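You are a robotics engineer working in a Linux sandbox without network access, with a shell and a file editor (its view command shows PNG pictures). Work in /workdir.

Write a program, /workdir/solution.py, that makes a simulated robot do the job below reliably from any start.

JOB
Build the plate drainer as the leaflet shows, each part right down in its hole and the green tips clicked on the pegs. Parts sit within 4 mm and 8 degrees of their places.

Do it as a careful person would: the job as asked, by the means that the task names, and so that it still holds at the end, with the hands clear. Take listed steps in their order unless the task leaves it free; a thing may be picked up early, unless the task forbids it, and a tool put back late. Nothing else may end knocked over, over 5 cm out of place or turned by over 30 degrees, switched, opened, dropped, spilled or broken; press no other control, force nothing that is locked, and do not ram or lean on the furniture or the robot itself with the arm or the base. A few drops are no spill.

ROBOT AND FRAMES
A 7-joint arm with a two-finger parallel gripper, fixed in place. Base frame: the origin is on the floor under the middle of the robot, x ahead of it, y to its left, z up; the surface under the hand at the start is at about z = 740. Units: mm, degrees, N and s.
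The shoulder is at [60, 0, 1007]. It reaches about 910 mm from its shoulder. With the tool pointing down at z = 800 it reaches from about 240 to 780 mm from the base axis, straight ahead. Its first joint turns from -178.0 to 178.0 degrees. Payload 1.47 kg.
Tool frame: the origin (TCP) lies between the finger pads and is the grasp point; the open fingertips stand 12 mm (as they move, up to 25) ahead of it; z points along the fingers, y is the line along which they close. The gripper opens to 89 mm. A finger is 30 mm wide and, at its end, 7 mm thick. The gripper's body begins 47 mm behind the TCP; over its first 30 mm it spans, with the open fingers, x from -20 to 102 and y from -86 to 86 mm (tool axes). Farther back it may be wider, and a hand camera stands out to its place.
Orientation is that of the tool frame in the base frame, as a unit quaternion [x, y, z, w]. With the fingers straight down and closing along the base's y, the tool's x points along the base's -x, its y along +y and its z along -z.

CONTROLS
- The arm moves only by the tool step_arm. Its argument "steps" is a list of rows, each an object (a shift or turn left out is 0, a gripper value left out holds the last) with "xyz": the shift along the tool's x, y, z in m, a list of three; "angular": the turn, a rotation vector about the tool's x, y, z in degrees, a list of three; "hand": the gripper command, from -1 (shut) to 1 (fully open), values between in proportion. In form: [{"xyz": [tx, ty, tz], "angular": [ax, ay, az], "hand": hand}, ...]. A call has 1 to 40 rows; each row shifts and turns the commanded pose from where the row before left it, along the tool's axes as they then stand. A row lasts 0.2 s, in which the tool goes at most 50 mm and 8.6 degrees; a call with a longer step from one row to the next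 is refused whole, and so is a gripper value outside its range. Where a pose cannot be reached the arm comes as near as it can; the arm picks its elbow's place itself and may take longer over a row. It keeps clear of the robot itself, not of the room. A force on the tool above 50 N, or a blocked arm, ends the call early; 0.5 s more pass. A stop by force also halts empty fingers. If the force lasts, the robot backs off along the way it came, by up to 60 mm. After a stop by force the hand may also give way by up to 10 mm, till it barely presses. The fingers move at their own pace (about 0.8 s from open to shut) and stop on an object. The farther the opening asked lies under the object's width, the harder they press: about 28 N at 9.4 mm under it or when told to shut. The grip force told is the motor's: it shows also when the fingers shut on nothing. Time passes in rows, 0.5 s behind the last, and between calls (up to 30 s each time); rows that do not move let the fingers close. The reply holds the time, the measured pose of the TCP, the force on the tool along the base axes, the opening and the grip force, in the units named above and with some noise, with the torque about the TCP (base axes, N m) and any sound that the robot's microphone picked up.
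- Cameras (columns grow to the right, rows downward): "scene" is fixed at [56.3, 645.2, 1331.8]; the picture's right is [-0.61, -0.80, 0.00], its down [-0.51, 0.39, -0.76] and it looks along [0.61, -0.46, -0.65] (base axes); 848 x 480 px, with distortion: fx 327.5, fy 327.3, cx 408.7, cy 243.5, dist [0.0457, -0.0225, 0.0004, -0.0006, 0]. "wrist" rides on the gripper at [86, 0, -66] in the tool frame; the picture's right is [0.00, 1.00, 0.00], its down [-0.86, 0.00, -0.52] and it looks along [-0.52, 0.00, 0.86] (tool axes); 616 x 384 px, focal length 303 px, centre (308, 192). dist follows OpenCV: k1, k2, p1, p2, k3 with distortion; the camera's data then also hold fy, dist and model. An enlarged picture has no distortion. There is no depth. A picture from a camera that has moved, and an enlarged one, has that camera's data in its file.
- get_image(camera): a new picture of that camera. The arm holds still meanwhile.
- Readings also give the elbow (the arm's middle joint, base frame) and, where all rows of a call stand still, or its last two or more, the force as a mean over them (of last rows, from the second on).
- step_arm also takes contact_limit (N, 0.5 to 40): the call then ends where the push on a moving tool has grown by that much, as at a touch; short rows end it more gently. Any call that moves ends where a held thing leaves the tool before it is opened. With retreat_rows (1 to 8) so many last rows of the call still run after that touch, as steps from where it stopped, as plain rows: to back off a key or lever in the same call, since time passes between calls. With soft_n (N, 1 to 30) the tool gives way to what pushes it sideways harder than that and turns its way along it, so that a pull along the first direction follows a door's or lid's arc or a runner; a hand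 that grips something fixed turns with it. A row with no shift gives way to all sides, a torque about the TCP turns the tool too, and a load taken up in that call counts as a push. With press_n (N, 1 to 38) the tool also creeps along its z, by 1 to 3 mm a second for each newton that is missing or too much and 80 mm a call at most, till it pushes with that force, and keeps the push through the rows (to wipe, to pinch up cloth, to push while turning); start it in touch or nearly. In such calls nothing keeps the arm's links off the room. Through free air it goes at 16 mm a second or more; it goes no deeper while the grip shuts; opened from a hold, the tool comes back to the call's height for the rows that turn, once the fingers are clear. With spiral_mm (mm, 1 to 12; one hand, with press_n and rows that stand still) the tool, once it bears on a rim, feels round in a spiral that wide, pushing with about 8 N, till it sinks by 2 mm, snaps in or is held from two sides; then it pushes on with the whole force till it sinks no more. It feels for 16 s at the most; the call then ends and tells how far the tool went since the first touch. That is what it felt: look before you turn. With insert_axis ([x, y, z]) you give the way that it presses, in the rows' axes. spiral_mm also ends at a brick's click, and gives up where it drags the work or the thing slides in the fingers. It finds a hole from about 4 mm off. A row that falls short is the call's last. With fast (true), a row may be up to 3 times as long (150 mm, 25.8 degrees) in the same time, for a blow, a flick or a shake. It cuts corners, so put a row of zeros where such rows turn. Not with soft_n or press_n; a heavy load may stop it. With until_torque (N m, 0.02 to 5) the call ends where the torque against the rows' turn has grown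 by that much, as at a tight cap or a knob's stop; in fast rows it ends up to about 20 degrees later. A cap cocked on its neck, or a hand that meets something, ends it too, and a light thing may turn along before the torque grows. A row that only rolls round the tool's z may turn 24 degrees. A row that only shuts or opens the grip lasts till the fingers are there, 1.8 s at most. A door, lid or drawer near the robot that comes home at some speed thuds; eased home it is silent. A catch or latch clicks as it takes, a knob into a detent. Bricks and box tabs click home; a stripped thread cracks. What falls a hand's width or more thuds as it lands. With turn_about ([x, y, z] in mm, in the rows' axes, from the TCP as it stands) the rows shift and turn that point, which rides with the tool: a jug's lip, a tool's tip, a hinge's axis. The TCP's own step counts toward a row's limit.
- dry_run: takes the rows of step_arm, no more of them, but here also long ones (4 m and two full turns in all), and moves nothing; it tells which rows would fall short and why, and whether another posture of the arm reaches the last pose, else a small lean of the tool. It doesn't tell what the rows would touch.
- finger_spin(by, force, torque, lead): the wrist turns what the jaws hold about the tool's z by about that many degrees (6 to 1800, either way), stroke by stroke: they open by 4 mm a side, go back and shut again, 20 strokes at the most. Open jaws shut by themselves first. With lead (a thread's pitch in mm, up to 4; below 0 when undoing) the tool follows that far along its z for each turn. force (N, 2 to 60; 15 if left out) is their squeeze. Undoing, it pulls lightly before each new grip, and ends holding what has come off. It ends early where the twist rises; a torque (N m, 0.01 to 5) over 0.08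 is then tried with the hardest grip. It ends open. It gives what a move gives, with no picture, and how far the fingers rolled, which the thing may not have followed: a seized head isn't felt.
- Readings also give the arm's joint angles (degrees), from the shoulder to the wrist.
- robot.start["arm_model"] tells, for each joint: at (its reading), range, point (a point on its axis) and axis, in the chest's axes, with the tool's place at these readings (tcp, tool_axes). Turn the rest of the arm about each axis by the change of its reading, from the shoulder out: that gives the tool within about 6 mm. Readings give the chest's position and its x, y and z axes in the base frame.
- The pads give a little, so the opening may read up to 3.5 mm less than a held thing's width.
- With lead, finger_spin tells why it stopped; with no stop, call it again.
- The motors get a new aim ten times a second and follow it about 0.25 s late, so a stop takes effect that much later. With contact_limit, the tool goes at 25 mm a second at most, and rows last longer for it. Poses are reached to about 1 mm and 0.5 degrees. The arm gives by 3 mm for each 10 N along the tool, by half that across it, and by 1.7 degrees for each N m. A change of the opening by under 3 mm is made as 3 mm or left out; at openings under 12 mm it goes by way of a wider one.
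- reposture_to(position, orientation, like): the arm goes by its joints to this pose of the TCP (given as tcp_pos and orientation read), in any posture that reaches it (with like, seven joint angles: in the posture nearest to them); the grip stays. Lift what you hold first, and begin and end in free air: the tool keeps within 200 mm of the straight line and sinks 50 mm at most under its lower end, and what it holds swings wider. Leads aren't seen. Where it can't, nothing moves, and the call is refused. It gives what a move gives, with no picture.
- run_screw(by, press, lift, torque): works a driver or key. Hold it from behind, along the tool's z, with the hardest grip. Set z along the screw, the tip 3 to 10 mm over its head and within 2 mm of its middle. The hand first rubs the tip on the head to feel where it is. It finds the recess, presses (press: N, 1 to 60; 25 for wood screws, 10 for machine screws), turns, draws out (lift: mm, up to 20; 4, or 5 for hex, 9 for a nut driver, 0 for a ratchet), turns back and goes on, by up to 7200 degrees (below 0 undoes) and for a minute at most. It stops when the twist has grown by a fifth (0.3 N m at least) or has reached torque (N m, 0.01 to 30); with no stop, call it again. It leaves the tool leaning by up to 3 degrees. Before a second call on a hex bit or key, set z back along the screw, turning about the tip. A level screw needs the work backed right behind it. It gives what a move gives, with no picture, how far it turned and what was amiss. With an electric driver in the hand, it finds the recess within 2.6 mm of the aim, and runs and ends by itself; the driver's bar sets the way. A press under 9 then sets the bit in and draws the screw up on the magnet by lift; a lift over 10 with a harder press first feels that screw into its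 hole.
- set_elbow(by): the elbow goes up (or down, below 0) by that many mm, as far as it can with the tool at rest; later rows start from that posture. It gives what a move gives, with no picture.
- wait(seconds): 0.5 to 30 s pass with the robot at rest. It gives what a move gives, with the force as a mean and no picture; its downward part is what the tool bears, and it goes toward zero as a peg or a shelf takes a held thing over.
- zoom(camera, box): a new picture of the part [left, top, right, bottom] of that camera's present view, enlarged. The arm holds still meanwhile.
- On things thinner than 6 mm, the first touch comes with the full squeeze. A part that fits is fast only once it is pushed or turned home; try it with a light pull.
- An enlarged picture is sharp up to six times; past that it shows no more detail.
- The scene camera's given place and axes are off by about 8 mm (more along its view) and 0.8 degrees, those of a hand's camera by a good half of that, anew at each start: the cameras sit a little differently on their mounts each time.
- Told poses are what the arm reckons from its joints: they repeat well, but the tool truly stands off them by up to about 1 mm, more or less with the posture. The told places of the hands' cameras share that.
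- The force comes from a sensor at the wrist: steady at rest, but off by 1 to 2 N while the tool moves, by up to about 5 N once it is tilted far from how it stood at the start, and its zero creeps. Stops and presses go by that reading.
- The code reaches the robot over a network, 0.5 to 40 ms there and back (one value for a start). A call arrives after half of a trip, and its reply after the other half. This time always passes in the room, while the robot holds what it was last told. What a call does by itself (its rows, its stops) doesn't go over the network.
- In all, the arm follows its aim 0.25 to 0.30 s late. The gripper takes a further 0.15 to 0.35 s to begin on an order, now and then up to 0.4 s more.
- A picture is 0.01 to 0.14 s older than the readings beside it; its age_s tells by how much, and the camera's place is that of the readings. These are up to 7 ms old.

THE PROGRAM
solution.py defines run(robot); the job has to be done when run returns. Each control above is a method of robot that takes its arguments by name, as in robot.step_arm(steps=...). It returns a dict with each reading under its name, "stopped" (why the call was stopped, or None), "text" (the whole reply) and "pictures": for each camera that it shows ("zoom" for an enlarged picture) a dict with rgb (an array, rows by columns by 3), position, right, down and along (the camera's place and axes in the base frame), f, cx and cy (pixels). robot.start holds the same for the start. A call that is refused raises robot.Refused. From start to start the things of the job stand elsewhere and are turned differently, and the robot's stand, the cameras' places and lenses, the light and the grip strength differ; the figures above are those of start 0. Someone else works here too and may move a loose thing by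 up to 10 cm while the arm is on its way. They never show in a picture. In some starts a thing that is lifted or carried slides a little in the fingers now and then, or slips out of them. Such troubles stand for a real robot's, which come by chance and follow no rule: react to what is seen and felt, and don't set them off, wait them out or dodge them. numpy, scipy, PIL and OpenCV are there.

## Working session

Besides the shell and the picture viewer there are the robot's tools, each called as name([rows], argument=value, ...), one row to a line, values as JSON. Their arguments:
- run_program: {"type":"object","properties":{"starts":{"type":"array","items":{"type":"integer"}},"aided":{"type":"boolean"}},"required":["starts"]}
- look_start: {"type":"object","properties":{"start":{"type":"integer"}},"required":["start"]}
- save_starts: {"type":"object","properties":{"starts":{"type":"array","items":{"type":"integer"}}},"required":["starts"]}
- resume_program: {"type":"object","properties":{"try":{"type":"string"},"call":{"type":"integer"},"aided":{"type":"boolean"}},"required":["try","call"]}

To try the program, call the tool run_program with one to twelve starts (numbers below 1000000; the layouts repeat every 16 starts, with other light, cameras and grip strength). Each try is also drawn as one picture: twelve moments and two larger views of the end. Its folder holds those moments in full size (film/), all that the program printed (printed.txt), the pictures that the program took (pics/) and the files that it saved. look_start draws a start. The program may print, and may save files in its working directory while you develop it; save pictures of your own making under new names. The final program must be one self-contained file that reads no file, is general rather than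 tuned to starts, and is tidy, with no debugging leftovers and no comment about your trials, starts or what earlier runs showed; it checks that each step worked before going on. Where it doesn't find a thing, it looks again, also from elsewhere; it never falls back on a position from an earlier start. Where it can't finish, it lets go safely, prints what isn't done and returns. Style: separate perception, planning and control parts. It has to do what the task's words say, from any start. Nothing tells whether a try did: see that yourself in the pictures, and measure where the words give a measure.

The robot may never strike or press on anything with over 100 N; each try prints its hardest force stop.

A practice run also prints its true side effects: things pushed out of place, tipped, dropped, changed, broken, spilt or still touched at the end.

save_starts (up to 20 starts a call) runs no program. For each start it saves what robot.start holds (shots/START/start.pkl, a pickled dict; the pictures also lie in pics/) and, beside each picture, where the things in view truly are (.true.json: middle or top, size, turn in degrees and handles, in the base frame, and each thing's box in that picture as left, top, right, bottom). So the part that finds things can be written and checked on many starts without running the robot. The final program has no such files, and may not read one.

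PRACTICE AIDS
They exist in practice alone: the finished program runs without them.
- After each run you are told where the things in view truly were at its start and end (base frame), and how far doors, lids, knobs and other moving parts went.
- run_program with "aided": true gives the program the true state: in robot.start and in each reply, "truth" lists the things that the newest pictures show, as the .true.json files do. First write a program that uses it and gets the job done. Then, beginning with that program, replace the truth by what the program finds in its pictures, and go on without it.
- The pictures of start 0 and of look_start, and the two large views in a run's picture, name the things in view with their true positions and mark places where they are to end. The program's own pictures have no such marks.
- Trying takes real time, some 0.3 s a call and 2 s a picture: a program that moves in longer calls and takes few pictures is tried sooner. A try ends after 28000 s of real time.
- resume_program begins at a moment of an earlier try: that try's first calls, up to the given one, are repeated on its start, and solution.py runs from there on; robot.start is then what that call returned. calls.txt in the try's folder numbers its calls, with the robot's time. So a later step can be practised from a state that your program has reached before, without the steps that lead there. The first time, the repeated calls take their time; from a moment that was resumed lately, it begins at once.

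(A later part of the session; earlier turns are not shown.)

```bash
cd /workdir && cat src/60_job.py
```

```text
# =============================================================================
# The job
# =============================================================================

TOUCH, FEEL, FIRM_FEEL = 6.0, 4.0, 7.0
PUSHES, CLICK_PUSHES, FINGERTIP_PUSHES = (8.0, 14.0), (14.0, 17.0, 20.0), (16.0, 22.0, 28.0, 34.0)
PROUD = 2.4
# How far to the side of a mouth a part is tried; before each group of tries there is a new look.
PECKS = [[(0, 0)], [(0, 0)] * 2] + [circle(radius, 0, 3)[:, :2] for radius in (0.7, 1.3, -1.3)]
# Where to look for parts, in the board's frame: the mat's ends, then the rest of the table.
AREAS = [(-10, -320), (-10, 310), (200, -380), (-60, 0), (200, 380), (0, -560), (0, 560)]


class Surveyor(Mover):
    """Carries the camera about and keeps the room's picture up to date."""

    def __init__(self, robot):
        super().__init__(robot)
        self.start = robot.start
        self.camera = Camera(robot, self.arm)

    def look_from_round(self, target, distance, count, margin=None, axis=None):
        """Pictures of the target from so many sides; with an axis, the first looks along it as nearly as it can."""
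        views = []
        for _ in range(count):
            tool = self.room.viewpoint(self.arm.aim, target, distance, self.arm.opening,
                                       [origin(view.pose) for view in views], None if views else axis)
            if tool is not None and self.try_travel(tool):
                views.append(self.camera.look_at(target[None], margin) if margin else self.camera.look())
        return views

    def find_board(self):
        room, level = self.room, TABLE_GUESS + MAT_THICKNESS + BOARD_THICKNESS
        # Until the table has been seen, the hand stays above anything that may stand on it.
        room.fixtures = [Slab(shift((0, 0, level)), (-3000, -3000, -50), (3000, 3000, 110))]
        self.arm.grip(12.0)
        seen = recognise_board(self.camera.whole, level)
        hints = [spot for name in ("wrist", "scene") for spot in wood_centres(self.start["pictures"][name], level)]
        hints += [place(shift(self.kinematics.shoulder * (1, 1, 0)) @ turn(Z, bearing), (470, 0, level))
                  for bearing in (0, 40, 80, 120, -40, -80, -120)]
        while seen is None and hints:
            spot = hints.pop(0)
            if length((spot - self.kinematics.shoulder)[:2]) < 750:
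                for view in self.look_from_round(spot, 380, 1):
                    seen = recognise_board(view, level)
        if seen is None:
            raise Trouble("the board was not found")
        board, side, sightings = seen[0], np.sign(self.kinematics.twist(self.arm.aim)), []
        for twist, tilt, distance in ((120, 0, 350), (75, 25, 450), (25, -12, 340), (-15, 20, 260), (-70, 5, 400),
                                      (-20, 0, 380), (20, 15, 300), (50, 0, 400)):
            tool = looking_at(origin(board), distance, self.kinematics.bearing(board) + side * twist, tilt)
            if len(sightings) < 5 and np.isfinite(room.costs(tool[None, None], 12.0)[0]) and self.try_travel(tool):
                view = self.camera.look()
                seen = recognise_board(view, level)
                sightings += [(view, *seen[1:])] if seen else []
        if len(sightings) < 3:
            raise Trouble("the board's holes show in too few pictures")
        views = [sighting[0] for sighting in sightings]
        self.camera.white = white_of(views)
        room.board = calibrate(sightings, board, self.camera)
        for view in views:
            view.forget()
        return views

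    def map_table(self, views):
        """Enters the table, the mat, the board and the leaflet's stand in the room."""
        room, board = self.room, self.room.board
        room.table_level = board[2, 3] - BOARD_THICKNESS - MAT_THICKNESS
        room.supports = [Slab(find_mat(views, board).pose, (*-MAT_HALF, -MAT_THICKNESS), (*MAT_HALF, 0)),
                         Slab(board, (*-BOARD_HALF, -BOARD_THICKNESS), (*BOARD_HALF, 0))]
        room.fixtures += [Slab(board, (left, near, -50), (3000, far, 3000)) for left, near, far in
                          ((WORK_HIGH[0], -3000, 3000), (-3000, -3000, WORK_LOW[1]), (-3000, WORK_HIGH[1], 3000))]
        leaflet = find_leaflet(views, board)
        if leaflet.quality > GOOD_FIT:
            room.fixtures.append(Slab(leaflet.pose, (-LEAFLET_HALF - 5, -10, -150),
                                      (LEAFLET_HALF + 5, LEAFLET_HEIGHT + 5, 5)))
        else:
            room.fixtures.append(Slab(board, (BOARD_HALF[0] + 45, -250, -50), (500, 250, 260)))

    def missing(self, kind):
        return KIT[kind] - sum(part.kind is kind for part in self.room.parts)

    def is_new(self, fit, least=GOOD_FIT):
        spot = place(inverse(self.room.board) @ fit.pose, fit.kind.middle)[:2]
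        return (fit.quality > least and fit.views >= 2 and (spot > WORK_LOW).all() and (spot < WORK_HIGH).all()
                and not self.room.is_taken(fit.kind, fit.pose))

    def spot_parts(self, kind, views, centre, radius, step, in_holder=False):
        """Fits of a kind that stand or lie round the centre, the best first."""
        room = self.room
        spots = room.spots(centre, radius, step * (2 if kind is POT else 1))
        square = heading(room.board[:3, 0]) + np.array([0, 90])
        guesses = resting_poses(kind, views, spots, kind.standing, [0] if kind.round else square)
        floor = room.table_level + MAT_THICKNESS + HOLDER_HEIGHT if in_holder else None
        if in_holder and not kind.round:
            return find_racked_hoops(views, guesses, floor)
        if not in_holder:
            guesses = np.r_[guesses, resting_poses(kind, views, spots, kind.lying, np.arange(0, 360, 15))]
        return discover(kind, views, guesses, step / (1 if kind is POT else 2), 2 * self.missing(kind) + 2, floor)

    def spot_askew(self, kind, views, centre, radius):
        """Fits of a kind that lie any way at all round the centre, as after a fall."""
        if not len(kind.shank) or len(views) < 2:
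            return []
        shanks = np.concatenate([shanks_between(*pair) for pair in combinations(views, 2)])
        shanks = shanks[length((origin(shanks) - centre)[:, :2]) < radius + 40]
        shanks = shanks[self.room.is_open(origin(shanks))]
        guesses = askew_poses(kind, views, shanks) if len(shanks) else shanks
        points = place(guesses, kind.balls[::4, :3])
        guesses = guesses[(points[..., 2] > self.room.level_at(points) - 8).all(1)]
        return discover(kind, views, guesses, 3.5, 5, askew=True)

    def survey(self):
        room = self.room
        self.map_table(self.find_board())
        seen = {}
        for kind in (PEG, INSERT, POT, TIP, LOW_HOOP):
            for area in AREAS if kind.round else AREAS[1::-1] + AREAS[2:]:
                if self.missing(kind):
                    centre = place(room.board, (*area, 0))
                    if area not in seen:
                        seen[area] = self.look_from_round(centre, 380, 3)
                    radius = 300 if kind.round else 170
                    for fit in self.spot_parts(kind, seen[area], centre, radius, 6.0, kind in HELD_UPRIGHT):
                        if self.missing(fit.kind) and (self.is_new(fit) or not kind.round):
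                            room.parts.append(Part(fit.kind, fit.pose))
        # Now that it is known what stands on the table, the hand may go down between.
        del room.fixtures[0]
        for part in room.parts:
            if part.in_holder:
                half = abs(part.kind.feet).max(0)[:2] + (11 if part.kind.round else 17)
                foot = shift(origin(part.pose)) @ turn(Z, heading(part.pose[:3, 0]))
                room.fixtures.append(Slab(foot, (*-half, 0), (*half, HOLDER_HEIGHT)))

    def hunt(self, kind, near):
        """Looks for a missing part, first near a place and then all over the table."""
        room = self.room
        centres = [near] + sorted(place(room.board, [(*area, 0) for area in AREAS]), key=lambda c: length(c - near))
        for index, centre in enumerate(centres):
            centre, radius = np.array([*centre[:2], room.board[2, 3]]), 220 if index else 170
            views = self.look_from_round(centre, 380 if index else 320, 3)
            fits = self.spot_parts(kind, views, centre, radius, 6.0) + self.spot_askew(kind, views, centre, radius)
            seen = {}
            for fit in sorted(fits, key=lambda fit: -fit.quality):
                part = Part(kind, fit.pose, stray=True)
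                if (self.is_new(fit, FAIR_FIT) and len(seen) < 3 and max(seen.values(), default=0) < CLEAR_FIT
                        and all(length(part.middle - other.middle) > 15 for other in seen)):
                    seen[part] = self.inspect(part, views)
            if max(seen.values(), default=0) > GOOD_FIT:
                room.parts.append(max(seen, key=seen.get))
                return

    def track_board(self, views):
        """Follows the board if the pictures show that it has been pushed; tells whether it has."""
        board = self.room.board
        fit, unmoved = find_board_again(views, board), refine(BOARD, views, board, (0.5, 0.5, 0.3, 0.01, 0.01, 0.1))
        pushed = fit.quality > max(GOOD_FIT, unmoved.quality + 0.1)
        if pushed:
            self.room.move_board(fit.pose)
        return pushed

    def relocate(self, part):
        self.room.parts.remove(part)
        self.track_board(self.look_from_round(origin(self.room.board), 400, 2))
        self.hunt(part.kind, part.middle)

    def inspect(self, part, earlier=()):
        """Looks closely from two sides at how a part lies; returns the quality of the fit."""
        kind = part.kind
        views = self.look_from_round(part.middle, 220 + kind.size, 2, kind.size + 20,
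                                     axis_z(part.pose) if kind.bore else None)
        fits = self.spot_parts(kind, views, part.middle, 12, 4.0)
        askew = best_fit(kind, views + list(earlier), part.pose[None], 2.5, (5, 5, 5, 8, 8, 8))
        askew = refine(kind, views, askew.pose, (1, 1, 1, 2, 2, 2))
        fit = fits[0] if fits and fits[0].quality > askew.quality - 0.05 else askew
        if is_reversed(kind, views, fit.pose):
            fit = refine(kind, views, fit.pose @ kind.inverted, (2, 2, 1, 2, 2, 2))
        part.pose, part.seen_closely = self.room.settled(kind, fit.pose), True
        return fit.quality if fit.views else 0.0

    def confirm(self, part):
        """Takes a last look at a part from where the hand is, and at the hoops that lean beside it."""
        views = [self.camera.look_at(part.balls()[:, :3], 20.0)]
        for other in self.room.parts:
            if (other is not part and other.in_holder and other.seat is None and not other.kind.round
                    and length(other.middle - part.middle) < 55):
                fit = fit_in_holder(other.kind, views, other.pose)
                other.pose = fit.pose if fit.quality > GOOD_FIT + 0.1 else other.pose
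        fit = (fit_in_holder if part.in_holder else fit_at_rest)(part.kind, views, part.pose)
        if fit.quality < FAIR_FIT or not fit.views:
            raise Lost(part)
        part.pose = fit.pose
```

```bash
cd /workdir && cat src/70_build.py
```

```text
class Builder(Surveyor):
    """Fetches the parts and puts them in their seats."""

    def __init__(self, robot):
        super().__init__(robot)
        self.to_do, self.failed_picks = leaflet_steps(), []

    def mouth_of(self, seat):
        """The frame of a seat's mouth, upright."""
        host = seat.host.part.pose if seat.host else self.room.board
        return shift(place(host, seat.mouth)) @ turn(Z, heading(self.room.board[:3, 0]))

    def home_of(self, seat):
        return self.mouth_of(seat) @ shift(-seat.depth * Z)

    # ---- taking and leaving

    def choose(self, seat):
        """A loose part for the seat, and how to take it: a stray, as it may be in the way; else the nearest,
        unless another is much easier."""
        if self.missing(seat.kind):
            self.hunt(seat.kind, origin(self.arm.aim))
        loose = [part for part in self.room.parts if part.kind is seat.kind and part.seat is None]
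        loose.sort(key=lambda part: (not part.stray, not part.upright, length(part.middle - origin(self.room.board))))
        best = None, Plan()
        for part in loose:
            if not (part.upright or part.seen_closely or self.inspect(part) > GOOD_FIT):
                raise Lost(part)
            plan = Planner(self.room, part, self.failed_picks).plan(self.home_of(seat), seat.depth + LOOK_GAP)
            best = (part, plan) if plan.cost < best[1].cost else best
            if plan.cost < (LAST_RESORT if part.stray else EASY):
                break
        if best[0] is None:
            raise Trouble(f"no {seat.kind.name} could be {'reached' if loose else 'found'}")
        return best

    def close_in(self, tool, part, grasp):
        """Brings the open fingers round a part; False if they meet something on the way."""
        arm = self.arm
        if not arm.move(tool @ shift(-40 * Z), contact_limit=TOUCH):
            return False
        if grasp.width > 12 or self.room.hand_clearance(shift(-2.5 * Z) @ tool[None], grasp.opening, part)[0] > 0:
            return arm.move(tool, 10.0, contact_limit=TOUCH)
        # A thin part that lies flat is only gripped well with the fingertips right down on its support.
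        arm.tare()
        if not arm.move(shift(3 * Z) @ tool, 10.0, contact_limit=TOUCH):
            return False
        arm.press(2.0, 7.0)
        return True

    def take(self, part, plan):
        """Picks a part up; False if the hand can't get there, or a last look shows that it has no room."""
        arm, grasp = self.arm, plan.grasp
        in_part = inverse(part.pose) @ plan.tool
        self.straighten(40)
        arm.grip(grasp.opening)
        self.failed_picks.append(plan.tool)
        if not self.try_travel(plan.tool @ shift(-STAND_OFF * Z)):
            return False
        self.confirm(part)
        tool = part.pose @ in_part
        if self.room.hand_clearance(shift(2 * Z) @ tool @ shift(np.outer((0, -20, -40), Z)), grasp.opening, part).min() < 0:
            return False
        if not (self.close_in(tool, part, grasp) and abs(arm.grip(0.0) - grasp.width + 1) < 3):
            arm.grip(grasp.opening)
            arm.move(tool @ shift(-STAND_OFF * Z))
            raise Lost(part)
        self.failed_picks.pop()
        # The fingers draw the part to their middle; across them it stays where it was.
        self.in_tool = shift(origin(inverse(arm.pose) @ tool) * (1, 0, 1)) @ inverse(in_part)
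        self.held, self.grasp = part, grasp
        self.carry(shift(self.room.way_out(arm.aim, grasp.width, part, self.in_tool)) @ arm.aim, 10.0)
        return True

    def let_go(self):
        arm = self.arm
        self.held.pose, self.held.seen_closely, self.held = self.held_pose, False, None
        arm.grip(self.grasp.opening)
        arm.move(arm.aim @ shift(-STAND_OFF * Z), 20.0)

    def best_spin(self, pose, lift):
        """The turn of the held part about its own axis that suits that pose best, or None if none does."""
        grasp = Grasp(inverse(self.in_tool), self.grasp.width, self.grasp.opening)
        plan = Planner(self.room, self.held).hold(pose, grasp, lift, least=-3.0)
        return inverse(pose) @ plan.tool @ self.in_tool if np.isfinite(plan.cost) else None

    def put_down(self, pose):
        spin = self.best_spin(pose, 40.0)
        pose = pose if spin is None else pose @ spin
        self.travel(shift(LOOK_GAP * Z) @ pose @ inverse(self.in_tool))
        self.arm.tare()
        self.look_in_hand([self.camera.look_at(self.held_points(), 10.0)])
        self.carry(shift(6 * Z) @ pose @ inverse(self.in_tool), contact_limit=TOUCH)
        self.arm.press(2.5, 20.0)
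        self.check_hold()
        self.let_go()

    def set_aside(self):
        """Lowers the held part on a free spot as it hangs, and returns it."""
        part = self.held
        self.put_down(Planner(self.room, part).over_free_spot(self.held_pose))
        return part

    # ---- seating

    def held_points(self):
        return place(self.held_pose, self.held.kind.balls[:, :3])

    def look_in_hand(self, views, doubt=1.0):
        """Finds how the held part lies in the fingers."""
        tool, pose = self.arm.pose, self.held_pose
        rod, across = pose[:3, :3] @ self.grasp.rod, tool[:3, 1]
        pads = pose_from([rod, across, np.cross(rod, across)], place(pose, self.grasp.point))
        squeeze = max(0.0, 1 - (self.arm.opening + 0.5) / self.grasp.width) if self.held.kind is TIP else 0.0
        fit = fit_in_hand(self.held.kind, views, pose, pads, doubt, squeeze)
        if fit.quality < GOOD_FIT + 0.05:
            fit = fit_in_hand(self.held.kind, views + [self.camera.look()], pose, pads, doubt, squeeze)
        self.in_tool = inverse(tool) @ fit.pose
        return fit

    def fit_seated(self, seat, views, rise):
        """Fits the part in a seat, which may stand proud by up to rise."""
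        home = self.home_of(seat)
        pivot = shift(origin(seat.host.part.pose) - origin(home)) @ home if seat.host else home
        return fit_in_seat(seat.kind, views, home, pivot, None if seat.kind is TIP else self.mouth_of(seat)[2, 3], rise)

    def fit_bearer(self, seat, views):
        """Fits what a seat is on: the board or another part."""
        if seat.host:
            return self.fit_seated(seat.host, views, 0)
        return refine(BOARD, views, self.room.board, (2, 2, 0.7, 0.01, 0.01, 0.1), self.mouth_of(seat))

    def look_at_mouth(self, seat, views):
        fit = self.fit_bearer(seat, views)
        if fit.quality < CLEAR_FIT and self.track_board([self.camera.look()]):
            fit = self.fit_bearer(seat, views)
        if fit.quality < POOR_FIT:
            return self.mouth_of(seat)
        if seat.host:
            seat.host.part.pose = fit.pose
        return shift(place(fit.pose, seat.mouth)) @ turn(Z, heading(fit.pose[:3, 0]))

    def line_up(self, seat, mouth, doubt):
        """Holds the part over the mouth and looks at both, anew if the part has slid far in the fingers.
        Returns the mouth's frame and the part's turn in it."""
        kind = self.held.kind
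        for _ in range(3):
            spin = self.best_spin(self.home_of(seat), seat.depth + LOOK_GAP)
            if spin is None or not self.try_travel(mouth @ shift(LOOK_GAP * Z) @ spin @ inverse(self.in_tool)):
                raise Lost(self.set_aside())
            expected = self.held_points()
            ends = np.vstack([place(mouth, kind.feet), place(self.held_pose, kind.feet)])
            views = [self.camera.look_at(np.vstack([ends, expected]), 14.0)]
            if kind is PEG:
                views.append(self.camera.look_at(ends, 14.0))
            self.look_in_hand(views, doubt)
            if length(self.held_points() - expected).max() < 8:
                break
        return self.look_at_mouth(seat, views), spin

    def sunk(self, mouth):
        """How far the held part is in the mouth."""
        return -place(inverse(mouth) @ self.held_pose, self.held.kind.feet)[:, 2].min()

    def push_home(self, seat, mouth, snaps):
        """Pushes a part that has entered its seat; tells whether it is felt, or a tip heard, to be right down."""
        arm = self.arm

        def is_home():
            return arm.snaps > snaps if seat.kind is TIP else self.sunk(mouth) > seat.depth - PROUD

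        if seat.depth - self.sunk(mouth) > 40:
            arm.move(shift((self.sunk(mouth) - seat.depth + 5) * Z) @ arm.aim, 10.0, contact_limit=TOUCH)
        for force in CLICK_PUSHES if seat.kind is TIP else PUSHES:
            arm.press(force, seat.depth - self.sunk(mouth) + 3)
            if is_home():
                break
        arm.ease()
        return is_home()

    def insert(self, seat):
        """Brings the held part over its seat and feels its way in; tells whether it was felt to be right down."""
        arm, mouth, doubt, snaps = self.arm, self.mouth_of(seat), 1.0, self.arm.snaps
        for asides in PECKS:
            mouth, spin = self.line_up(seat, mouth, doubt)
            arm.tare()
            for aside in asides:
                for height in (10, 5, 2.5):
                    self.carry(mouth @ shift((*aside, height)) @ spin @ inverse(self.in_tool))
                arm.press(FIRM_FEEL if seat.kind is TIP else FEEL, 8.0)
                self.check_hold()
                if self.sunk(mouth) > 3.5 or arm.snaps > snaps:
                    home = self.push_home(seat, mouth, snaps)
                    # A tip that sticks on its peg would draw the peg out if it were lifted again.
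                    least = 0.0 if seat.kind is TIP else 0.55 * seat.depth
                    if arm.snaps > snaps or least < self.sunk(mouth) < seat.depth + 8:
                        return home
                if seat.host is None and self.sunk(mouth) < 6:
                    # It stands on the board, which tells how far it sticks out of the fingers.
                    self.in_tool, doubt = inverse(arm.pose) @ shift(self.sunk(mouth) * Z) @ self.held_pose, 0.3
                self.carry(shift((10 + max(0.0, self.sunk(mouth))) * Z) @ arm.pose)
        raise Lost(self.set_aside())

    def click_with_fingertips(self, seat):
        """Pushes on a tip that the grip alone did not click; tells whether it is down now."""
        arm, snaps, part = self.arm, self.arm.snaps, seat.part
        on_top = Grasp(shift((TIP.height + 12) * Z) @ DOWN @ shift(-fingertip(0.0) * Z), 0.0, 0.0)
        arm.grip(0.0)
        self.travel(Planner(self.room, part).hold(self.home_of(seat) @ shift(8 * Z), on_top).tool)
        arm.tare()
        arm.press(FEEL, 30.0)
        for force in FINGERTIP_PUSHES:
            arm.press(force, 5.0)
            top = place(arm.pose, fingertip(0.0) * Z)[2] - place(self.home_of(seat), TIP.height * Z)[2]
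            if arm.snaps > snaps or top < 0:
                break
        arm.ease()
        arm.move(shift(STAND_OFF * Z) @ arm.aim, 20.0)
        return arm.snaps > snaps or abs(top) < PROUD

    def rise_in_seat(self, seat, views):
        """How far the pictures show a part to stand proud of its seat; inf if they don't show it there."""
        down, free = (self.fit_seated(seat, views, rise) for rise in (0, 20))
        fit = down if down.quality > free.quality - 0.03 else free
        if fit.quality < FAIR_FIT:
            return np.inf
        seat.part.pose = fit.pose
        return fit.pose[2, 3] - self.home_of(seat)[2, 3]

    def check_seat(self, seat, allowed):
        """Looks whether a part is down in its seat to within so many mm: from here, and if in doubt from
        two more sides."""
        part = seat.part
        rise = self.rise_in_seat(seat, [self.camera.look_at(part.balls()[:, :3], 15.0)])
        if rise > allowed:
            rise = self.rise_in_seat(seat, self.look_from_round(part.middle, 200 + part.kind.size, 2,
                                                                part.kind.size + 15))
        if rise == np.inf:
            raise Lost(part)
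        return rise <= allowed

    def try_seat(self, seat):
        """One go at a seat; tells whether it is filled now."""
        part, plan = self.choose(seat)
        if not self.take(part, plan):
            return False
        if plan.stopover is not None:
            self.put_down(plan.stopover)
            return False
        try:
            felt_home = self.insert(seat)
            self.let_go()
        except Lost:
            # If it has slipped out right over its seat, it may have dropped in.
            if length((part.middle - origin(self.home_of(seat)))[:2]) > 8:
                raise
            felt_home = False
            self.arm.move(self.arm.aim @ shift(-STAND_OFF * Z), 20.0)
        part.seat, seat.part = seat, part
        if seat.kind is not TIP:
            return self.check_seat(seat, 2 * PROUD if felt_home else PROUD)
        for _ in range(3):
            self.check_seat(seat, seat.depth + 3)
            if felt_home or self.click_with_fingertips(seat):
                return True
        raise Trouble(f"{seat.name} does not click")

    def fill(self, seat):
        self.failed_picks = []
        for _ in range(10):
            lost = None
            try:
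                if self.try_seat(seat):
                    return
            except Lost as trouble:
                lost = trouble.part
            if seat.part:
                seat.part.seat, seat.part = None, None
            if lost:
                self.relocate(lost)
        raise Trouble(f"{seat.name} could not be put in")

    def build(self):
        self.survey()
        while self.to_do:
            self.fill(self.to_do[0])
            del self.to_do[0]

    def withdraw(self):
        """Sets down what is still held, if need be right where the hand is, and lifts the hand clear."""
        if self.held:
            with suppress(Trouble):
                self.set_aside()
        if self.held:
            self.arm.move(shift((self.room.table_level - self.arm.aim[2, 3]) * Z) @ self.arm.aim, contact_limit=TOUCH)
            self.let_go()
        self.arm.move(shift(100 * Z) @ self.arm.aim)


def run(robot):
    builder = Builder(robot)
    try:
        builder.build()
        print("The plate drainer is built.")
    except (Trouble, robot.Refused) as trouble:
        print(f"Stopped: {trouble}. Not done: {', '.join(seat.name for seat in builder.to_do)}.")
    builder.withdraw()
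```

```bash
cd /workdir && cat mkdev.py dev_tail.py dv.py ed.py lf.sh lg.sh build.sh; ls; ls tries 2>/dev/null | tail -30
```

```text
"""mkdev.py [resume=run:seat[:lost]] [drops=all|hoop,peg..] [seed=N] [upto=seatname] [extra=file] -> solution.py for practice"""
import sys,base64,os,pickle
o=dict(a.split('=') for a in sys.argv[1:])
os.system('./build.sh dev_tail.py')
s='\nOPT=%r\n'%o
if 'resume' in o:
    run,seat,*lost=o['resume'].split(':')
    b=open(f'runs/{run}/state_{seat}.pkl','rb').read(); print('call',pickle.loads(b)['call'])
    s+='import base64\nST=pickle.loads(base64.b64decode(%r))\n'%base64.b64encode(b)+'''
_init2=Builder.__init__
def _rinit(s,robot):
    st=dict(ST['start']); st.update(robot.set_elbow(by=0.1) if 'tcp_pos' not in robot.start else robot.start); st['pictures']=robot.get_image(camera='wrist')['pictures']; st['arm_model']=ST['start']['arm_model']; robot.start=st
    _init2(s,robot); R=s.room; KN={k.name:k for k in KIT}
    R.board,R.table_level=ST['board'],ST['level']; R.parts=[Part(KN[n],p) for n,p,_ in ST['parts']]
    R.supports=[Slab(*x) for x in ST['supports']]; R.fixtures=[Slab(*x) for x in ST['fixtures']]
    s.camera.error,s.camera.white=ST['error'],ST['white']
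    for p,(n,_,name) in zip(R.parts,ST['parts']):
        if name: p.seat=[x for x in s.to_do if x.name==name][0]; p.seat.part=p
    s.survey=lambda:None
    lost=OPT['resume'].split(':')[2:]
    if lost:
        def survey():
            DEV['seat']='lost'; kind=[x for x in s.to_do if x.part is None][0].kind
            p=min([p for p in R.parts if p.kind is kind and p.seat is None],key=lambda p:length((p.middle-origin(s.arm.pose))[:2]) if lost[0]=='near' else length(p.middle-origin(R.board)))
            p.pose=shift((origin(s.arm.pose)-p.middle)*(1,1,0))@p.pose; s.relocate(p)
        s.survey=survey
Builder.__init__=_rinit
'''
s+='''
_fill=Builder.fill
def _fill2(s,seat):
    if DEV.get('done') or seat.part or seat.kind in DEV.setdefault('skip',[]) or (seat.host and not seat.host.part): return
    if OPT.get('keep'):
        try: _fill(s,seat)
        except Trouble as e:
            print('FAILED',seat.name,e); DEV['skip'].append(seat.kind); DEV['done']=len(DEV['skip'])>=int(OPT['keep']); s.withdraw()
    else: _fill(s,seat)
    if seat.name.replace(' ','')==OPT.get('upto'): DEV['done']=True
Builder.fill=_fill2
'''
if 'drops' in o:
    s+='''
_way=Room.way_out; _follow=Arm.follow; _legs=Room.route
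def _way2(s,*a):
    rng=DEV.setdefault('rng',np.random.default_rng(int(OPT.get('seed',0))+int(abs(s.board[0,3])*1000))); name=DEV['seat']
    if name not in DEV.setdefault('dropped',[]) and (OPT['drops']=='all' or any(name.replace(' ','').startswith(k) for k in OPT['drops'].split(','))):
        DEV['dropped'].append(name)
        if rng.random()<float(OPT.get('p',1)): DEV['arm']='early' if rng.random()<float(OPT.get('early',.65)) else 'any'
    return _way(s,*a)
def _legs2(s,*a):
    legs=_legs(s,*a)
    how=DEV.pop('arm',None) if legs else None
    if how: DEV['left']=int(DEV['rng'].integers(0,min(sum(map(len,legs)),5 if how=='early' else 99)))
    return legs
def _follow2(s,poses,**k):
    if 'left' not in DEV: return _follow(s,poses,**k)
    n=DEV.pop('left')
    if n>=len(poses): DEV['left']=n-len(poses); return _follow(s,poses,**k)
    step=s.step; B=DEV['B']
    def st(rows,**k):
        rows[max(0,n-2)]['hand']=min(1,2*(B.grasp.width+8)/WIDEST-1); return step(rows,**k)
    s.step=st; _follow(s,poses[:n+1],**k); del s.step
    s.step([{}]*3); print('DROP',DEV['seat'],_inb(origin(s.pose)).round()); s.grip(0.0); return False
Room.way_out=_way2; Room.route=_legs2; Arm.follow=_follow2
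'''
if 'extra' in o: s+=open(o['extra']).read()
open('solution.py','a').write(s)


import pickle,time,traceback
from PIL import Image
np.set_printoptions(precision=2,suppress=True,linewidth=170)
DEV=dict(seat='survey',n=0,depth=0,B=None,trace=[],save=True)
class Rec:
    def __init__(s,robot): s.r=robot; s.start=robot.start; s.Refused=robot.Refused; s.n=0
    def __getattr__(s,n):
        def f(**k):
            r=getattr(s.r,n)(**k); s.n+=1; DEV['call']=s.n
            if 'tcp_pos' in r:
                extra=[l for l in r['text'].split('\n') if l.split(':')[0] not in('stops so far','t','tcp_pos','orientation','wrist_force','mean force','torque','width','gripper_force','joint angles','elbow','chest position','chest axes',"joints allow a turn about the tool's z of")]
                DEV['trace'].append((s.n,DEV['seat'],k,{a:b for a,b in r.items() if a not in('pictures','truth')}))
                if extra or r['stopped']: print('   #%d'%s.n,r['t'],extra,r['tcp_pos'],r['wrist_force'],r['width'])
            return r
        return f
def _draw(view,items):
    im=cv2.resize(view.rgb.astype(np.uint8),None,fx=2,fy=2,interpolation=cv2.INTER_CUBIC)
    for kind,pose,col in items:
        _,px,n,w=view.expect(kind.outline,pose)
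        for p in px[w>0]: cv2.circle(im,(int(round(2*p[0]+.5)),int(round(2*p[1]+.5))),1,col,-1)
    return im
def _save(tag,views,items):
    DEV['n']+=1
    for i,v in enumerate(views):
        Image.fromarray(_draw(v,items)).save('o%03d_%s_%s%d.jpg'%(DEV['n'],DEV['seat'].replace(' ',''),tag,i),quality=85)
    B=DEV['B']
    pickle.dump(dict(views=[(v.rgb.astype(np.uint8),v.told,v.focal,v.centre,v.opening) for v in views],items=[(k.name,p) for k,p,c in items],tool=B.arm.pose,error=B.camera.error,white=B.camera.white,board=B.room.board,prior=DEV.get('prior')),open('o%03d_%s_%s.pkl'%(DEV['n'],DEV['seat'].replace(' ',''),tag),'wb'))
def _wrap(cls,name,before=None,after=None):
    f=getattr(cls,name)
    def g(s,*a,**k):
        st=before(s,*a,**k) if before else None
        try: r=f(s,*a,**k)
        except Trouble as e:
            print('   !',name,repr(e)); raise
        if after: after(s,r,st,*a,**k)
        return r
    setattr(cls,name,g)
def _inb(p): return place(inverse(DEV['B'].room.board),p)
_refine=refine
def refine(kind,views,*a,**k):
    f=_refine(kind,views,*a,**k); DEV['last']=(f,views); return f
def _seat(s,seat): DEV['seat']=seat.name; print('==',seat.name,'t',s.arm.reply['t'],'#',DEV.get('call'))
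_wrap(Builder,'fill',_seat)
def _surveyed(s,r,st):
    print('board',origin(s.room.board),round(heading(s.room.board[:3,0]),2),'cam',origin(s.camera.error),turn_of(s.camera.error),{k.name:s.missing(k) for k in KIT if s.missing(k)})
    print([(p.kind.name[:3],*_inb(p.middle).round().astype(int).tolist(),round(angle_between(axis_z(p.pose),Z))) for p in s.room.parts if not p.in_holder])
_wrap(Builder,'survey',None,_surveyed)
_wrap(Planner,'plan',lambda s,*a:time.process_time(),lambda s,r,st,*a:print('  plan %.1f lean %.0f twist %.0f grasp %d stop %s cpu %.1f'%(r.cost,angle_between(axis_z(r.tool),-Z),s.room.kinematics.twist(r.tool),s.part.kind.grasps.index(r.grasp),None if r.stopover is None else _inb(place(r.stopover,s.part.kind.middle)).round(),time.process_time()-st) if r.grasp else '  no plan'))
_confirm=Builder.confirm
def _conf(s,part):
    p0=part.pose
    try: return _confirm(s,part)
    finally:
        f,views=DEV['last']; DEV['prior']=p0; _save('pick',views,[(f.kind,f.pose,(255,0,0))])
        print('  confirm q %.2f moved'%f.quality,place(f.pose,f.kind.middle)-place(p0,f.kind.middle),'tilt %.1f'%angle_between(axis_z(f.pose),Z))
Builder.confirm=_conf
def _inhand(s,r,st,views,*a):
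    d=s.in_tool@inverse(st); DEV['hand']=r; DEV['prior']=s.arm.pose@st
    print('  inhand q %.2f foot'%r.quality,origin(s.in_tool)-origin(st),'rot',turn_of(d),'w',s.arm.opening)
_wrap(Builder,'look_in_hand',lambda s,*a:s.in_tool,_inhand)
def _mouth(s,r,st,seat,views):
    f=DEV['bearer']; DEV['mouth']=r; h=DEV['hand']
    print('  mouth q %.2f'%f.quality,origin(r)-origin(st),'tilt %.1f'%angle_between(axis_z(f.pose),Z))
    _save('seat',views,[(h.kind,h.pose,(255,0,0)),(f.kind,f.pose,(0,0,255))])
_wrap(Builder,'look_at_mouth',lambda s,seat,v:s.mouth_of(seat),_mouth)
_wrap(Builder,'fit_bearer',lambda s,*a:DEV.update(quiet=1),lambda s,r,*a:DEV.update(bearer=r,quiet=0))
def _pressed(s,r,st,force,*a,**k):
    B=DEV['B']
    if force>1.6 and B.held and 'mouth' in DEV:
        feet=lambda T:place(inverse(DEV['mouth'])@T@B.in_tool,B.held.kind.feet)
        f0,f1=feet(st[0]),feet(s.pose); ref=np.abs(B.held.kind.feet)*np.sign(f0)*(1,0,0)
        print('  press %g #%d from'%(force,DEV['call']),(f0-ref).round(1).tolist(),'to',(f1-ref).round(1).tolist(),'F',s.reply['wrist_force'],'dt %.1f'%(s.reply['t']-st[1]))
_wrap(Arm,'press',lambda s,*a,**k:(s.pose,s.reply['t']),_pressed)
_wrap(Builder,'relocate',lambda s,p:print('  relocate',p.kind.name,_inb(p.middle).round()),lambda s,r,st,p:print('  ->',s.room.parts[-1].kind.name,_inb(s.room.parts[-1].middle).round(),round(angle_between(axis_z(s.room.parts[-1].pose),Z)),'missing',s.missing(p.kind)))
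_wrap(Builder,'take',None,lambda s,r,st,*a:r or print('  take: no room'))
_wrap(Builder,'try_travel',None,lambda s,r,st,g:r or print('  NOWAY',_inb(origin(g)).round())); _wrap(Builder,'track_board',lambda s,v:s.room.board,lambda s,r,st,v:r and print('  BOARD moved',origin(inverse(st)@s.room.board),turn_of(inverse(st)@s.room.board)[2])); _wrap(Builder,'check_hold'); _wrap(Arm,'reposture',lambda s,*a:s.reply['joint angles'],lambda s,r,st,*a:print('  reposture',st[:3],'->',s.reply['joint angles'][:3]))
_wrap(Builder,'follow_route',None,lambda s,r,st,g:r or print('  SHORT',origin(inverse(g)@s.arm.pose).round(),turn_of(inverse(g)@s.arm.pose).round(),s.arm.reply['joint angles']))
_wrap(Builder,'click_with_fingertips',None,lambda s,r,st,*a:print('  fingertips',r))
_fis=fit_in_seat
def fit_in_seat(kind,views,home,*a):
    f=_fis(kind,views,home,*a)
    if DEV.get('quiet'): return f
    DEV['prior']=home; a[-1] and _save('check',views,[(kind,f.pose,(255,0,0))])
    print('  check q %.2f off'%f.quality,place(inverse(home)@f.pose,kind.middle)-kind.middle,'tilt %.1f'%angle_between(axis_z(f.pose),Z)); return f
_wrap(Builder,'hunt',lambda s,k,n:print('  hunt',k.name,_inb(n).round()))
def _fl(fits): return [(round(float(f.quality),2),*_inb(place(f.pose,f.kind.middle)).round().astype(int).tolist(),round(angle_between(axis_z(f.pose),Z)),'' if DEV['B'].is_new(f,0) else 'X') for f in fits[:3]]
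def _spotted(s,r,st,kind,views,*a): DEV['flat']=r; DEV['views']=views
_wrap(Builder,'spot_parts',None,_spotted)
def _askew(s,r,st,kind,views,centre,radius):
    print('    flat',_fl(DEV['flat']),'askew',_fl(r)); DEV['prior']=(centre,radius,[(p.kind.name,p.pose) for p in s.room.parts],kind.name)
    _save('hunt',views,[(f.kind,f.pose,c) for fs,c in((DEV['flat'],(255,0,0)),(r,(0,0,255))) for f in [f for f in fs if s.is_new(f,0.45)][:1]])
_wrap(Builder,'spot_askew',None,_askew)
def _insp(s,r,st,p,*a):
    print('  inspect %.2f'%r,'flat',_fl(DEV['flat'][:1]),'askew',_fl([DEV['last'][0]]),axis_z(inverse(s.room.board)@p.pose)); _save('inspect',DEV['views'],[(p.kind,p.pose,(255,0,0))])
_wrap(Builder,'inspect',None,_insp)
_init=Builder.__init__
def _binit(s,robot): _init(s,robot); DEV['B']=s
Builder.__init__=_binit
_run=run
def _dump(s,seat):
    R=s.room
    pickle.dump(dict(board=R.board,level=R.table_level,parts=[(p.kind.name,p.pose,p.seat and p.seat.name) for p in R.parts],supports=[(x.pose,x.low,x.high) for x in R.supports],fixtures=[(x.pose,x.low,x.high) for x in R.fixtures],error=s.camera.error,white=s.camera.white,call=DEV.get('call'),start={k:v for k,v in s.start.items() if k!='pictures'}),open('state_%s.pkl'%seat.name.replace(' ',''),'wb'))
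_wrap(Builder,'fill',_dump)
def run(robot):
    t=time.process_time()
    import sys,io
    out=sys.stdout; sys.stdout=buf=io.StringIO()
    try: _run(Rec(robot))
    except Exception: print(traceback.format_exc()[-1500:])
    sys.stdout=out; open('log.txt','w').write(buf.getvalue())
    L=buf.getvalue().split('\n'); print(*[l[:130] for l in L if not l.startswith(('  ','==','board','[','DROP'))][-4:],DEV['seat'],{w:sum(w in l for l in L) for w in('relocate','SHORT','no room','fingertips','press 4 ','press 7 ','check q','snap','DROP','FAILED','left the','NOWAY','BOARD') if any(w in l for l in L)})
    print('cpu %.0f'%(time.process_time()-t),'calls',DEV.get('call'))
    pickle.dump(DEV['trace'],open('trace.pkl','wb'))
import json,glob,pickle,os,time,sys
import numpy as np,cv2
from PIL import Image
from sol import *
np.set_printoptions(precision=2,suppress=True,linewidth=150)
class Cam:
    def __init__(s,error=None,white=None):
        s.error=np.eye(4) if error is None else error; s.white=np.ones(3,np.float32) if white is None else white
def pic(png):
    j=json.load(open(png[:-4]+'.json')); j=dict(j); j['rgb']=np.array(Image.open(png).convert('RGB')); return j
def mkview(t,cam):
    rgb,told,f,c,op=t
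    return View(dict(rgb=rgb,right=told[:3,0],down=told[:3,1],along=told[:3,2],position=told[:3,3],f=f,cx=c[0]+.5,cy=c[1]+.5),cam,op)
def survey(path):
    d=pickle.load(open(path,'rb')); cam=Cam(d['error'],d['white'])
    return d['board'],cam,[mkview(t,cam) for t in d['views']]
def draw(view,items,scale=2,crop=None,floor=None):
    im=cv2.resize(view.rgb.astype(np.uint8),None,fx=scale,fy=scale,interpolation=cv2.INTER_CUBIC)
    for kind,pose,col in items:
        _,px,n,w=view.expect(kind.outline,pose,floor)
        for p in px[w>0]:
            q=((p+.5)*scale-.5); cv2.circle(im,(int(round(q[0])),int(round(q[1]))),0 if scale<3 else 1,col,-1)
    if crop is not None:
        c=(view.project(crop[0])+.5)*scale; r=crop[1]
        im=cv2.getRectSubPix(im,(2*r,2*r),(float(c[0]),float(c[1])))
    return im
def sheet(ims,cols,out='tmp/m.png'):
    h=max(i.shape[0] for i in ims); w=max(i.shape[1] for i in ims); rows=(len(ims)+cols-1)//cols
    S=np.zeros((rows*h,cols*w,3),np.uint8)
    for k,i in enumerate(ims): S[k//cols*h:k//cols*h+i.shape[0],k%cols*w:k%cols*w+i.shape[1]]=i
    Image.fromarray(S).save(out)
NAMES={'cutlery pot':'pot','pot drain insert':'insert','peg tip':'tip','glass peg':'peg','tall plate hoop':'tall hoop','low saucer hoop':'low hoop'}
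def truth(st):
    t=json.load(open(glob.glob(f'shots/{st%16}/pics/*scene.true.json')[0]))
    t=t.get('things',t) if isinstance(t,dict) else t
    return [(NAMES[x['name']],np.array(x['centre']),x['tilt'],x['yaw']) for x in t if x['name'] in NAMES]
def nearest(st,kind,pose):
    m=place(pose,kind.middle); c=[(length(x[1]-m),m-x[1],x[2]) for x in truth(st) if x[0]==kind.name]
    return min(c,key=lambda a:a[0])[1:] if c else None
def offline(st,path=None,cls=None):
    B,cam,vs=survey(path or f'runs/008_start{st}/survey.pkl')
    S=(cls or Surveyor).__new__(cls or Surveyor); start=pickle.load(open(f'shots/{st%16}/start.pkl','rb'))
    S.kinematics=Kinematics(start); S.room=Room(S.kinematics,740.); S.room.board=B; S.room.fixtures=[None]
    S.find_board=lambda: vs[:5]
    sets=[vs[5:8],vs[8:11]]
    S.look_from_round=lambda c,d,n: sets.pop(0) if sets else []
    return S,vs
KN={k.name:k for k in KIT}; KN['board']=BOARD
def load(p):
    d=pickle.load(open(p,'rb')); cam=Cam(d['error'],d['white']); d['vs']=[mkview(t,cam) for t in d['views']]; return d
def state(run,seat='peg1'):
    d=pickle.load(open(f'runs/{run}/state_{seat}.pkl','rb')); R=Room(Kinematics(d['start']),d['level']); R.board=d['board']
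    R.parts=[Part(KN[n],p) for n,p,s in d['parts']]; R.supports=[Slab(*s) for s in d['supports']]; R.fixtures=[Slab(*s) for s in d['fixtures']]
    seats=leaflet_steps()
    for p,(n,_,s) in zip(R.parts,d['parts']):
        if s: p.seat=[x for x in seats if x.name==s][0]; p.seat.part=p
    return R,Cam(d['error'],d['white']),seats,d
def runviews(run,cam,upto,opening=12.2):
    fs=[f for f in sorted(glob.glob(f'runs/{run}/pics/*.png')) if 'scene' not in f]
    return [View(pic(f),cam,opening) for f in fs[:upto]],fs[:upto]
def sub(path,a,b,count=1):
    path='/workdir/'+path; s=open(path).read(); assert a in s,(path,a); open(path,'w').write(s.replace(a,b,count))
def between(path,a,b,new):
    path='/workdir/'+path; s=open(path).read(); i=s.index(a); j=s.index(b,i+1) if b else len(s); open(path,'w').write(s[:i]+new+s[j:])
G,K,V,P,C,J,B,D='src/10_geometry.py','src/20_kit.py','src/30_perception.py','src/40_planning.py','src/50_control.py','src/60_job.py','src/70_build.py','dev_tail.py'
#!/bin/bash
# lf.sh run : only the seats with incidents
python3 - "$@" <<'P'
import sys,re
t=open(f'runs/{sys.argv[1]}/log.txt').read()
for b in t.split('\n== ')[1:]:
    name=b.split(' t ')[0].replace(' ','')
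    if (len(sys.argv)>2 and name in sys.argv[2:]) or (len(sys.argv)==2 and re.search('DROP|relocate|FAILED|left the|BOARD',b)):
        L=[l for l in b.split('\n') if not re.match(r'   ! (check_hold|follow_route|travel|fill)|  reposture|  relocate|  hunt',l) and 'snap' not in l and 'thud' not in l]
        if len(sys.argv)==2: L=[l for l in L if not re.match(r'  (press|check q|inhand|mouth|confirm|inspect|plan)|    flat',l)]
        L=[re.sub(' +',' ',l.replace(", ''",'').replace('the commanded pose','').replace('the force on the tool changed by as much as was asked','contact'))[:int(__import__('os').environ.get('W',130))] for l in L]
        n=int(__import__('os').environ.get('N',14)); print('==','\n'.join(L[:n])+('\n ...(%d) '%len(L)+L[-1] if len(L)>n else ''))
P
#!/bin/bash
# lg.sh run from to  : compact log
sed -n "/== $2/,/== ${3:-zzz}/p" runs/$1/log.txt | grep -v "^   ! \(check_hold\|follow_route\|travel\|fill\)\|^  File\|^    [a-z~^]*[(.:~^]\|^  relocate" | sed 's/np.float64//g; s/  */ /g; s/the commanded pose is now the measured one//' | cut -c1-${W:-210}
#!/bin/bash
# build.sh [devtail.py]
cd /workdir; cat src/*.py > sol.py; cat sol.py $1 > solution.py; python3 -m py_compile solution.py
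__pycache__
ba0.py
build.sh
dev_survey.py
dev_tail.py
dev_x.py
dv.py
ed.py
lf.sh
lg.sh
lib0.py
meas.py
mkdev.py
mont.py
pics
runs
shots
sol.py
solution.py
src
start0
t1.py
t10.py
t11.py
t12.py
t13.py
t14.py
t15.py
t16.py
t17.py
t18.py
t19.py
t2.py
t20.py
t21.py
t22.py
t23.py
t24.py
t25.py
t26.py
t27.py
t28.py
t29.py
t3.py
t30.py
t31.py
t32.py
t33.py
t34.py
t35.py
t36.py
t4.py
t5.py
t6.py
t7.py
t8.py
t9.py
tmp
```

```bash
cd /workdir && ls runs | grep 023; for s in 35 37 41 38; do echo "#### $s"; N=30 W=170 ./lf.sh 023_start$s; done; N=14 W=170 ./lf.sh 023_start35 pot
```

```text
023_start28
023_start29
023_start31
023_start32
023_start35
023_start37
023_start38
023_start39
023_start41
023_start46
#### 35
#### 37
== hoop 2 t 352.8 # 223
 #230 362.2 ['stopped in row 3: the held thing left the tool; is now the measured one'] [438.2, 471.5, 900.0] [-0.3, 0.2, -0.4] 0.0
 ! take Lost('the tall hoop was lost')
 -> tall hoop [-13. 422. 29.] 2 missing 0
== hoop 3 t 529.2 # 311
 take: no room
 #321 564.7 ['stopped in row 4: the held thing left the tool; is now the measured one'] [399.2, 544.2, 871.5] [-1.2, 0.5, -0.8] 0.0
 ! take Lost('the tall hoop was lost')
 -> tall hoop [-12. 324. 28.] 2 missing 0
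== hoop 4 t 674.3 # 381
 ! take Lost('the tall hoop was lost')
 -> tall hoop [ 39. 467. -30.] 91 missing 0
 no plan
Stopped: no tall hoop could be reached. Not done: hoop 4, hoop 5, hoop 6, hoop 7, pot, insert.

#### 41
== tip 2 t 192.8 # 125
 #130 201.6 ["stopped in row 5: contact; now lies on the row's line, as far along as the tool got"] [329.3, 176.2, 777.4] [0.0, -0.2, 1.3] 35.8
 ! take Lost('the tip was lost')
 -> tip [-195. -254. -25.] 1 missing 0
== tip 3 t 260.3 # 168
 ! take Lost('the tip was lost')
 -> tip [-100. -384. -15.] 2 missing 0
== hoop 5 t 486.9 # 321
 #329 500.8 ['stopped in row 3: the held thing left the tool; is now the measured one'] [86.3, 678.0, 988.4] [0.7, 0.6, 0.1] 0.0
 ! try_travel Lost('the low hoop was lost')
 -> low hoop [-11. 318. -11.] 90 missing 0
 no plan
#### 38
== hoop 4 t 404.3 # 266
 ! take Lost('the tall hoop was lost')
 -> tall hoop [-19. 494. -33.] 90 missing 0
 #312 517.5 ['stopped in row 2: the held thing left the tool; is now the measured one'] [401.8, 214.7, 792.5] [0.7, -1.6, 2.4] 0.0
 -> tall hoop [ -67. -253. -23.] 90 missing 0
 -> tall hoop [ -81. -206. -8.] 75 missing 0
 -> tall hoop [ -74. -313. -21.] 92 missing 0
== insert t 1163.4 # 709
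 -> insert [ 52. -284. 34.] 0 missing 0
The plate drainer is built.

== pot t 559.4 # 371
 inspect 0.92 flat [(0.92, 222, -380, -8, 90, 'X')] askew [(0.91, 222, -380, -8, 90, 'X')] [ 0.99 -0.14 -0.01]
 plan 41.2 lean 30 twist 20 grasp 33 stop [ 29. -298. 3.] cpu 9.0
 confirm q 0.91 moved [-0.69 0.15 -0.4 ] tilt 90.6
 SHORT [182. 48. 92.] [-13. -0. -8.] [6.2, 65.0, 15.1, 53.9, 0.1, 35.6, -27.1]
 inhand q 0.94 foot [-0.67 -0.07 2.36] rot [-0.04 2.82 0.07] w 56.8
 press 2.5 #390 from [[22.7, -257.7, 9.7]] to [[22.3, -257.4, 3.2]] F [-0.8, 0.0, 3.2] dt 9.5
 inspect 0.95 flat [(0.95, 29, -304, 3, 91, 'X')] askew [(0.95, 29, -304, 3, 91, 'X')] [ 0.99 -0.13 -0.01]
 plan 40.5 lean 21 twist 22 grasp 29 stop [ 29. -298. 4.] cpu 9.3
 confirm q 0.95 moved [-0.71 -0.29 -0.19] tilt 90.0
 inhand q 0.99 foot [-0.03 -0.15 0.65] rot [ 0.01 0.06 -0.03] w 58.0
 press 2.5 #408 from [[22.0, -257.2, 10.5]] to [[22.5, -257.4, 3.6]] F [-0.5, 0.0, 2.6] dt 6.3
 inspect 0.95 flat [(0.95, 30, -301, 3, 91, 'X')] askew [(0.94, 30, -301, 3, 91, 'X')] [ 0.99 -0.13 -0.01]
 plan 40.5 lean 21 twist 22 grasp 29 stop [ 29. -298. 3.] cpu 9.3
 ...(54) 
```

```bash
cd /workdir && for s in runs/022_* runs/023_*; do echo "$s $(tail -3 $s/printed.txt | tr '\n' ' ' | cut -c1-260)"; done
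```

```text
runs/022_start16 The plate drainer is built.  insert {'fingertips': 1, 'press 4 ': 13, 'press 7 ': 5, 'check q': 34, 'snap': 4} cpu 64 calls 483 
runs/022_start17 The plate drainer is built.  insert {'relocate': 1, 'press 4 ': 13, 'press 7 ': 4, 'check q': 34, 'snap': 4} cpu 59 calls 418 
runs/022_start18 The plate drainer is built.  insert {'relocate': 2, 'press 4 ': 14, 'press 7 ': 4, 'check q': 34, 'snap': 4, 'left the': 2} cpu 94 calls 493 
runs/022_start19 Stopped: insert could not be put in. Not done: insert.  insert {'relocate': 10, 'press 4 ': 134, 'press 7 ': 4, 'check q': 32, 'snap': 4} cpu 171 calls 1456 
runs/022_start20 The plate drainer is built.  insert {'press 4 ': 13, 'press 7 ': 4, 'check q': 34, 'snap': 4} cpu 51 calls 418 
runs/022_start21 Stopped: no tip could be reached. Not done: tip 4, hoop 1, hoop 2, hoop 3, hoop 4, hoop 5, hoop 6, hoop 7, pot, insert.  tip 4 {'relocate': 10, 'fingertips': 2, 'press 4 ': 4, 'press 7 ': 91, 'check q': 24, 'snap': 3} cpu 191 calls 1533 
runs/022_start22 The plate drainer is built.  insert {'relocate': 1, 'press 4 ': 27, 'press 7 ': 4, 'check q': 34, 'snap': 4} cpu 85 calls 557 
runs/022_start23 Stopped: no tip could be reached. Not done: tip 4, hoop 1, hoop 2, hoop 3, hoop 4, hoop 5, hoop 6, hoop 7, pot, insert.  tip 4 {'relocate': 1, 'press 4 ': 4, 'press 7 ': 3, 'check q': 14, 'snap': 3} cpu 75 calls 198 
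runs/022_start24 The plate drainer is built.  insert {'press 4 ': 14, 'press 7 ': 4, 'check q': 34, 'snap': 4} cpu 47 calls 405 
runs/022_start25 Stopped: no tip could be reached. Not done: tip 4, hoop 1, hoop 2, hoop 3, hoop 4, hoop 5, hoop 6, hoop 7, pot, insert.  tip 4 {'press 4 ': 5, 'press 7 ': 3, 'check q': 14, 'snap': 3} cpu 53 calls 202 
runs/022_start26 The plate drainer is built.  insert {'relocate': 1, 'press 4 ': 16, 'press 7 ': 4, 'check q': 34, 'snap': 4} cpu 78 calls 492 
runs/022_start27 The plate drainer is built.  insert {'press 4 ': 13, 'press 7 ': 4, 'check q': 34, 'snap': 4} cpu 48 calls 416 
runs/023_start28 The plate drainer is built.  insert {'press 4 ': 13, 'press 7 ': 4, 'check q': 34, 'snap': 4} cpu 36 calls 400 
runs/023_start29 The plate drainer is built.  insert {'relocate': 1, 'press 4 ': 14, 'press 7 ': 4, 'check q': 34, 'snap': 4} cpu 64 calls 465 
runs/023_start31 The plate drainer is built.  insert {'press 4 ': 14, 'press 7 ': 4, 'check q': 34, 'snap': 4} cpu 35 calls 400 
runs/023_start32 The plate drainer is built.  insert {'press 4 ': 17, 'press 7 ': 4, 'check q': 34, 'snap': 4} cpu 65 calls 516 
runs/023_start35 Stopped: pot could not be put in. Not done: pot, insert.  pot {'SHORT': 1, 'press 4 ': 13, 'press 7 ': 4, 'check q': 30, 'snap': 4} cpu 172 calls 561 
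runs/023_start37 Stopped: no tall hoop could be reached. Not done: hoop 4, hoop 5, hoop 6, hoop 7, pot, insert.  hoop 4 {'relocate': 3, 'no room': 1, 'press 4 ': 8, 'press 7 ': 4, 'check q': 22, 'snap': 4, 'left the': 2} cpu 162 calls 399 
runs/023_start38 The plate drainer is built.  insert {'relocate': 5, 'press 4 ': 49, 'press 7 ': 4, 'check q': 34, 'snap': 4, 'left the': 2} cpu 190 calls 865 
runs/023_start39 The plate drainer is built.  insert {'press 4 ': 13, 'press 7 ': 4, 'check q': 34, 'snap': 4} cpu 36 calls 412 
runs/023_start41 Stopped: no low hoop could be reached. Not done: hoop 7, pot, insert.  hoop 7 {'relocate': 3, 'press 4 ': 11, 'press 7 ': 4, 'check q': 28, 'snap': 4, 'left the': 1} cpu 98 calls 398 
runs/023_start46 The plate drainer is built.  insert {'relocate': 1, 'press 4 ': 15, 'press 7 ': 4, 'check q': 34, 'snap': 4} cpu 41 calls 448 
```

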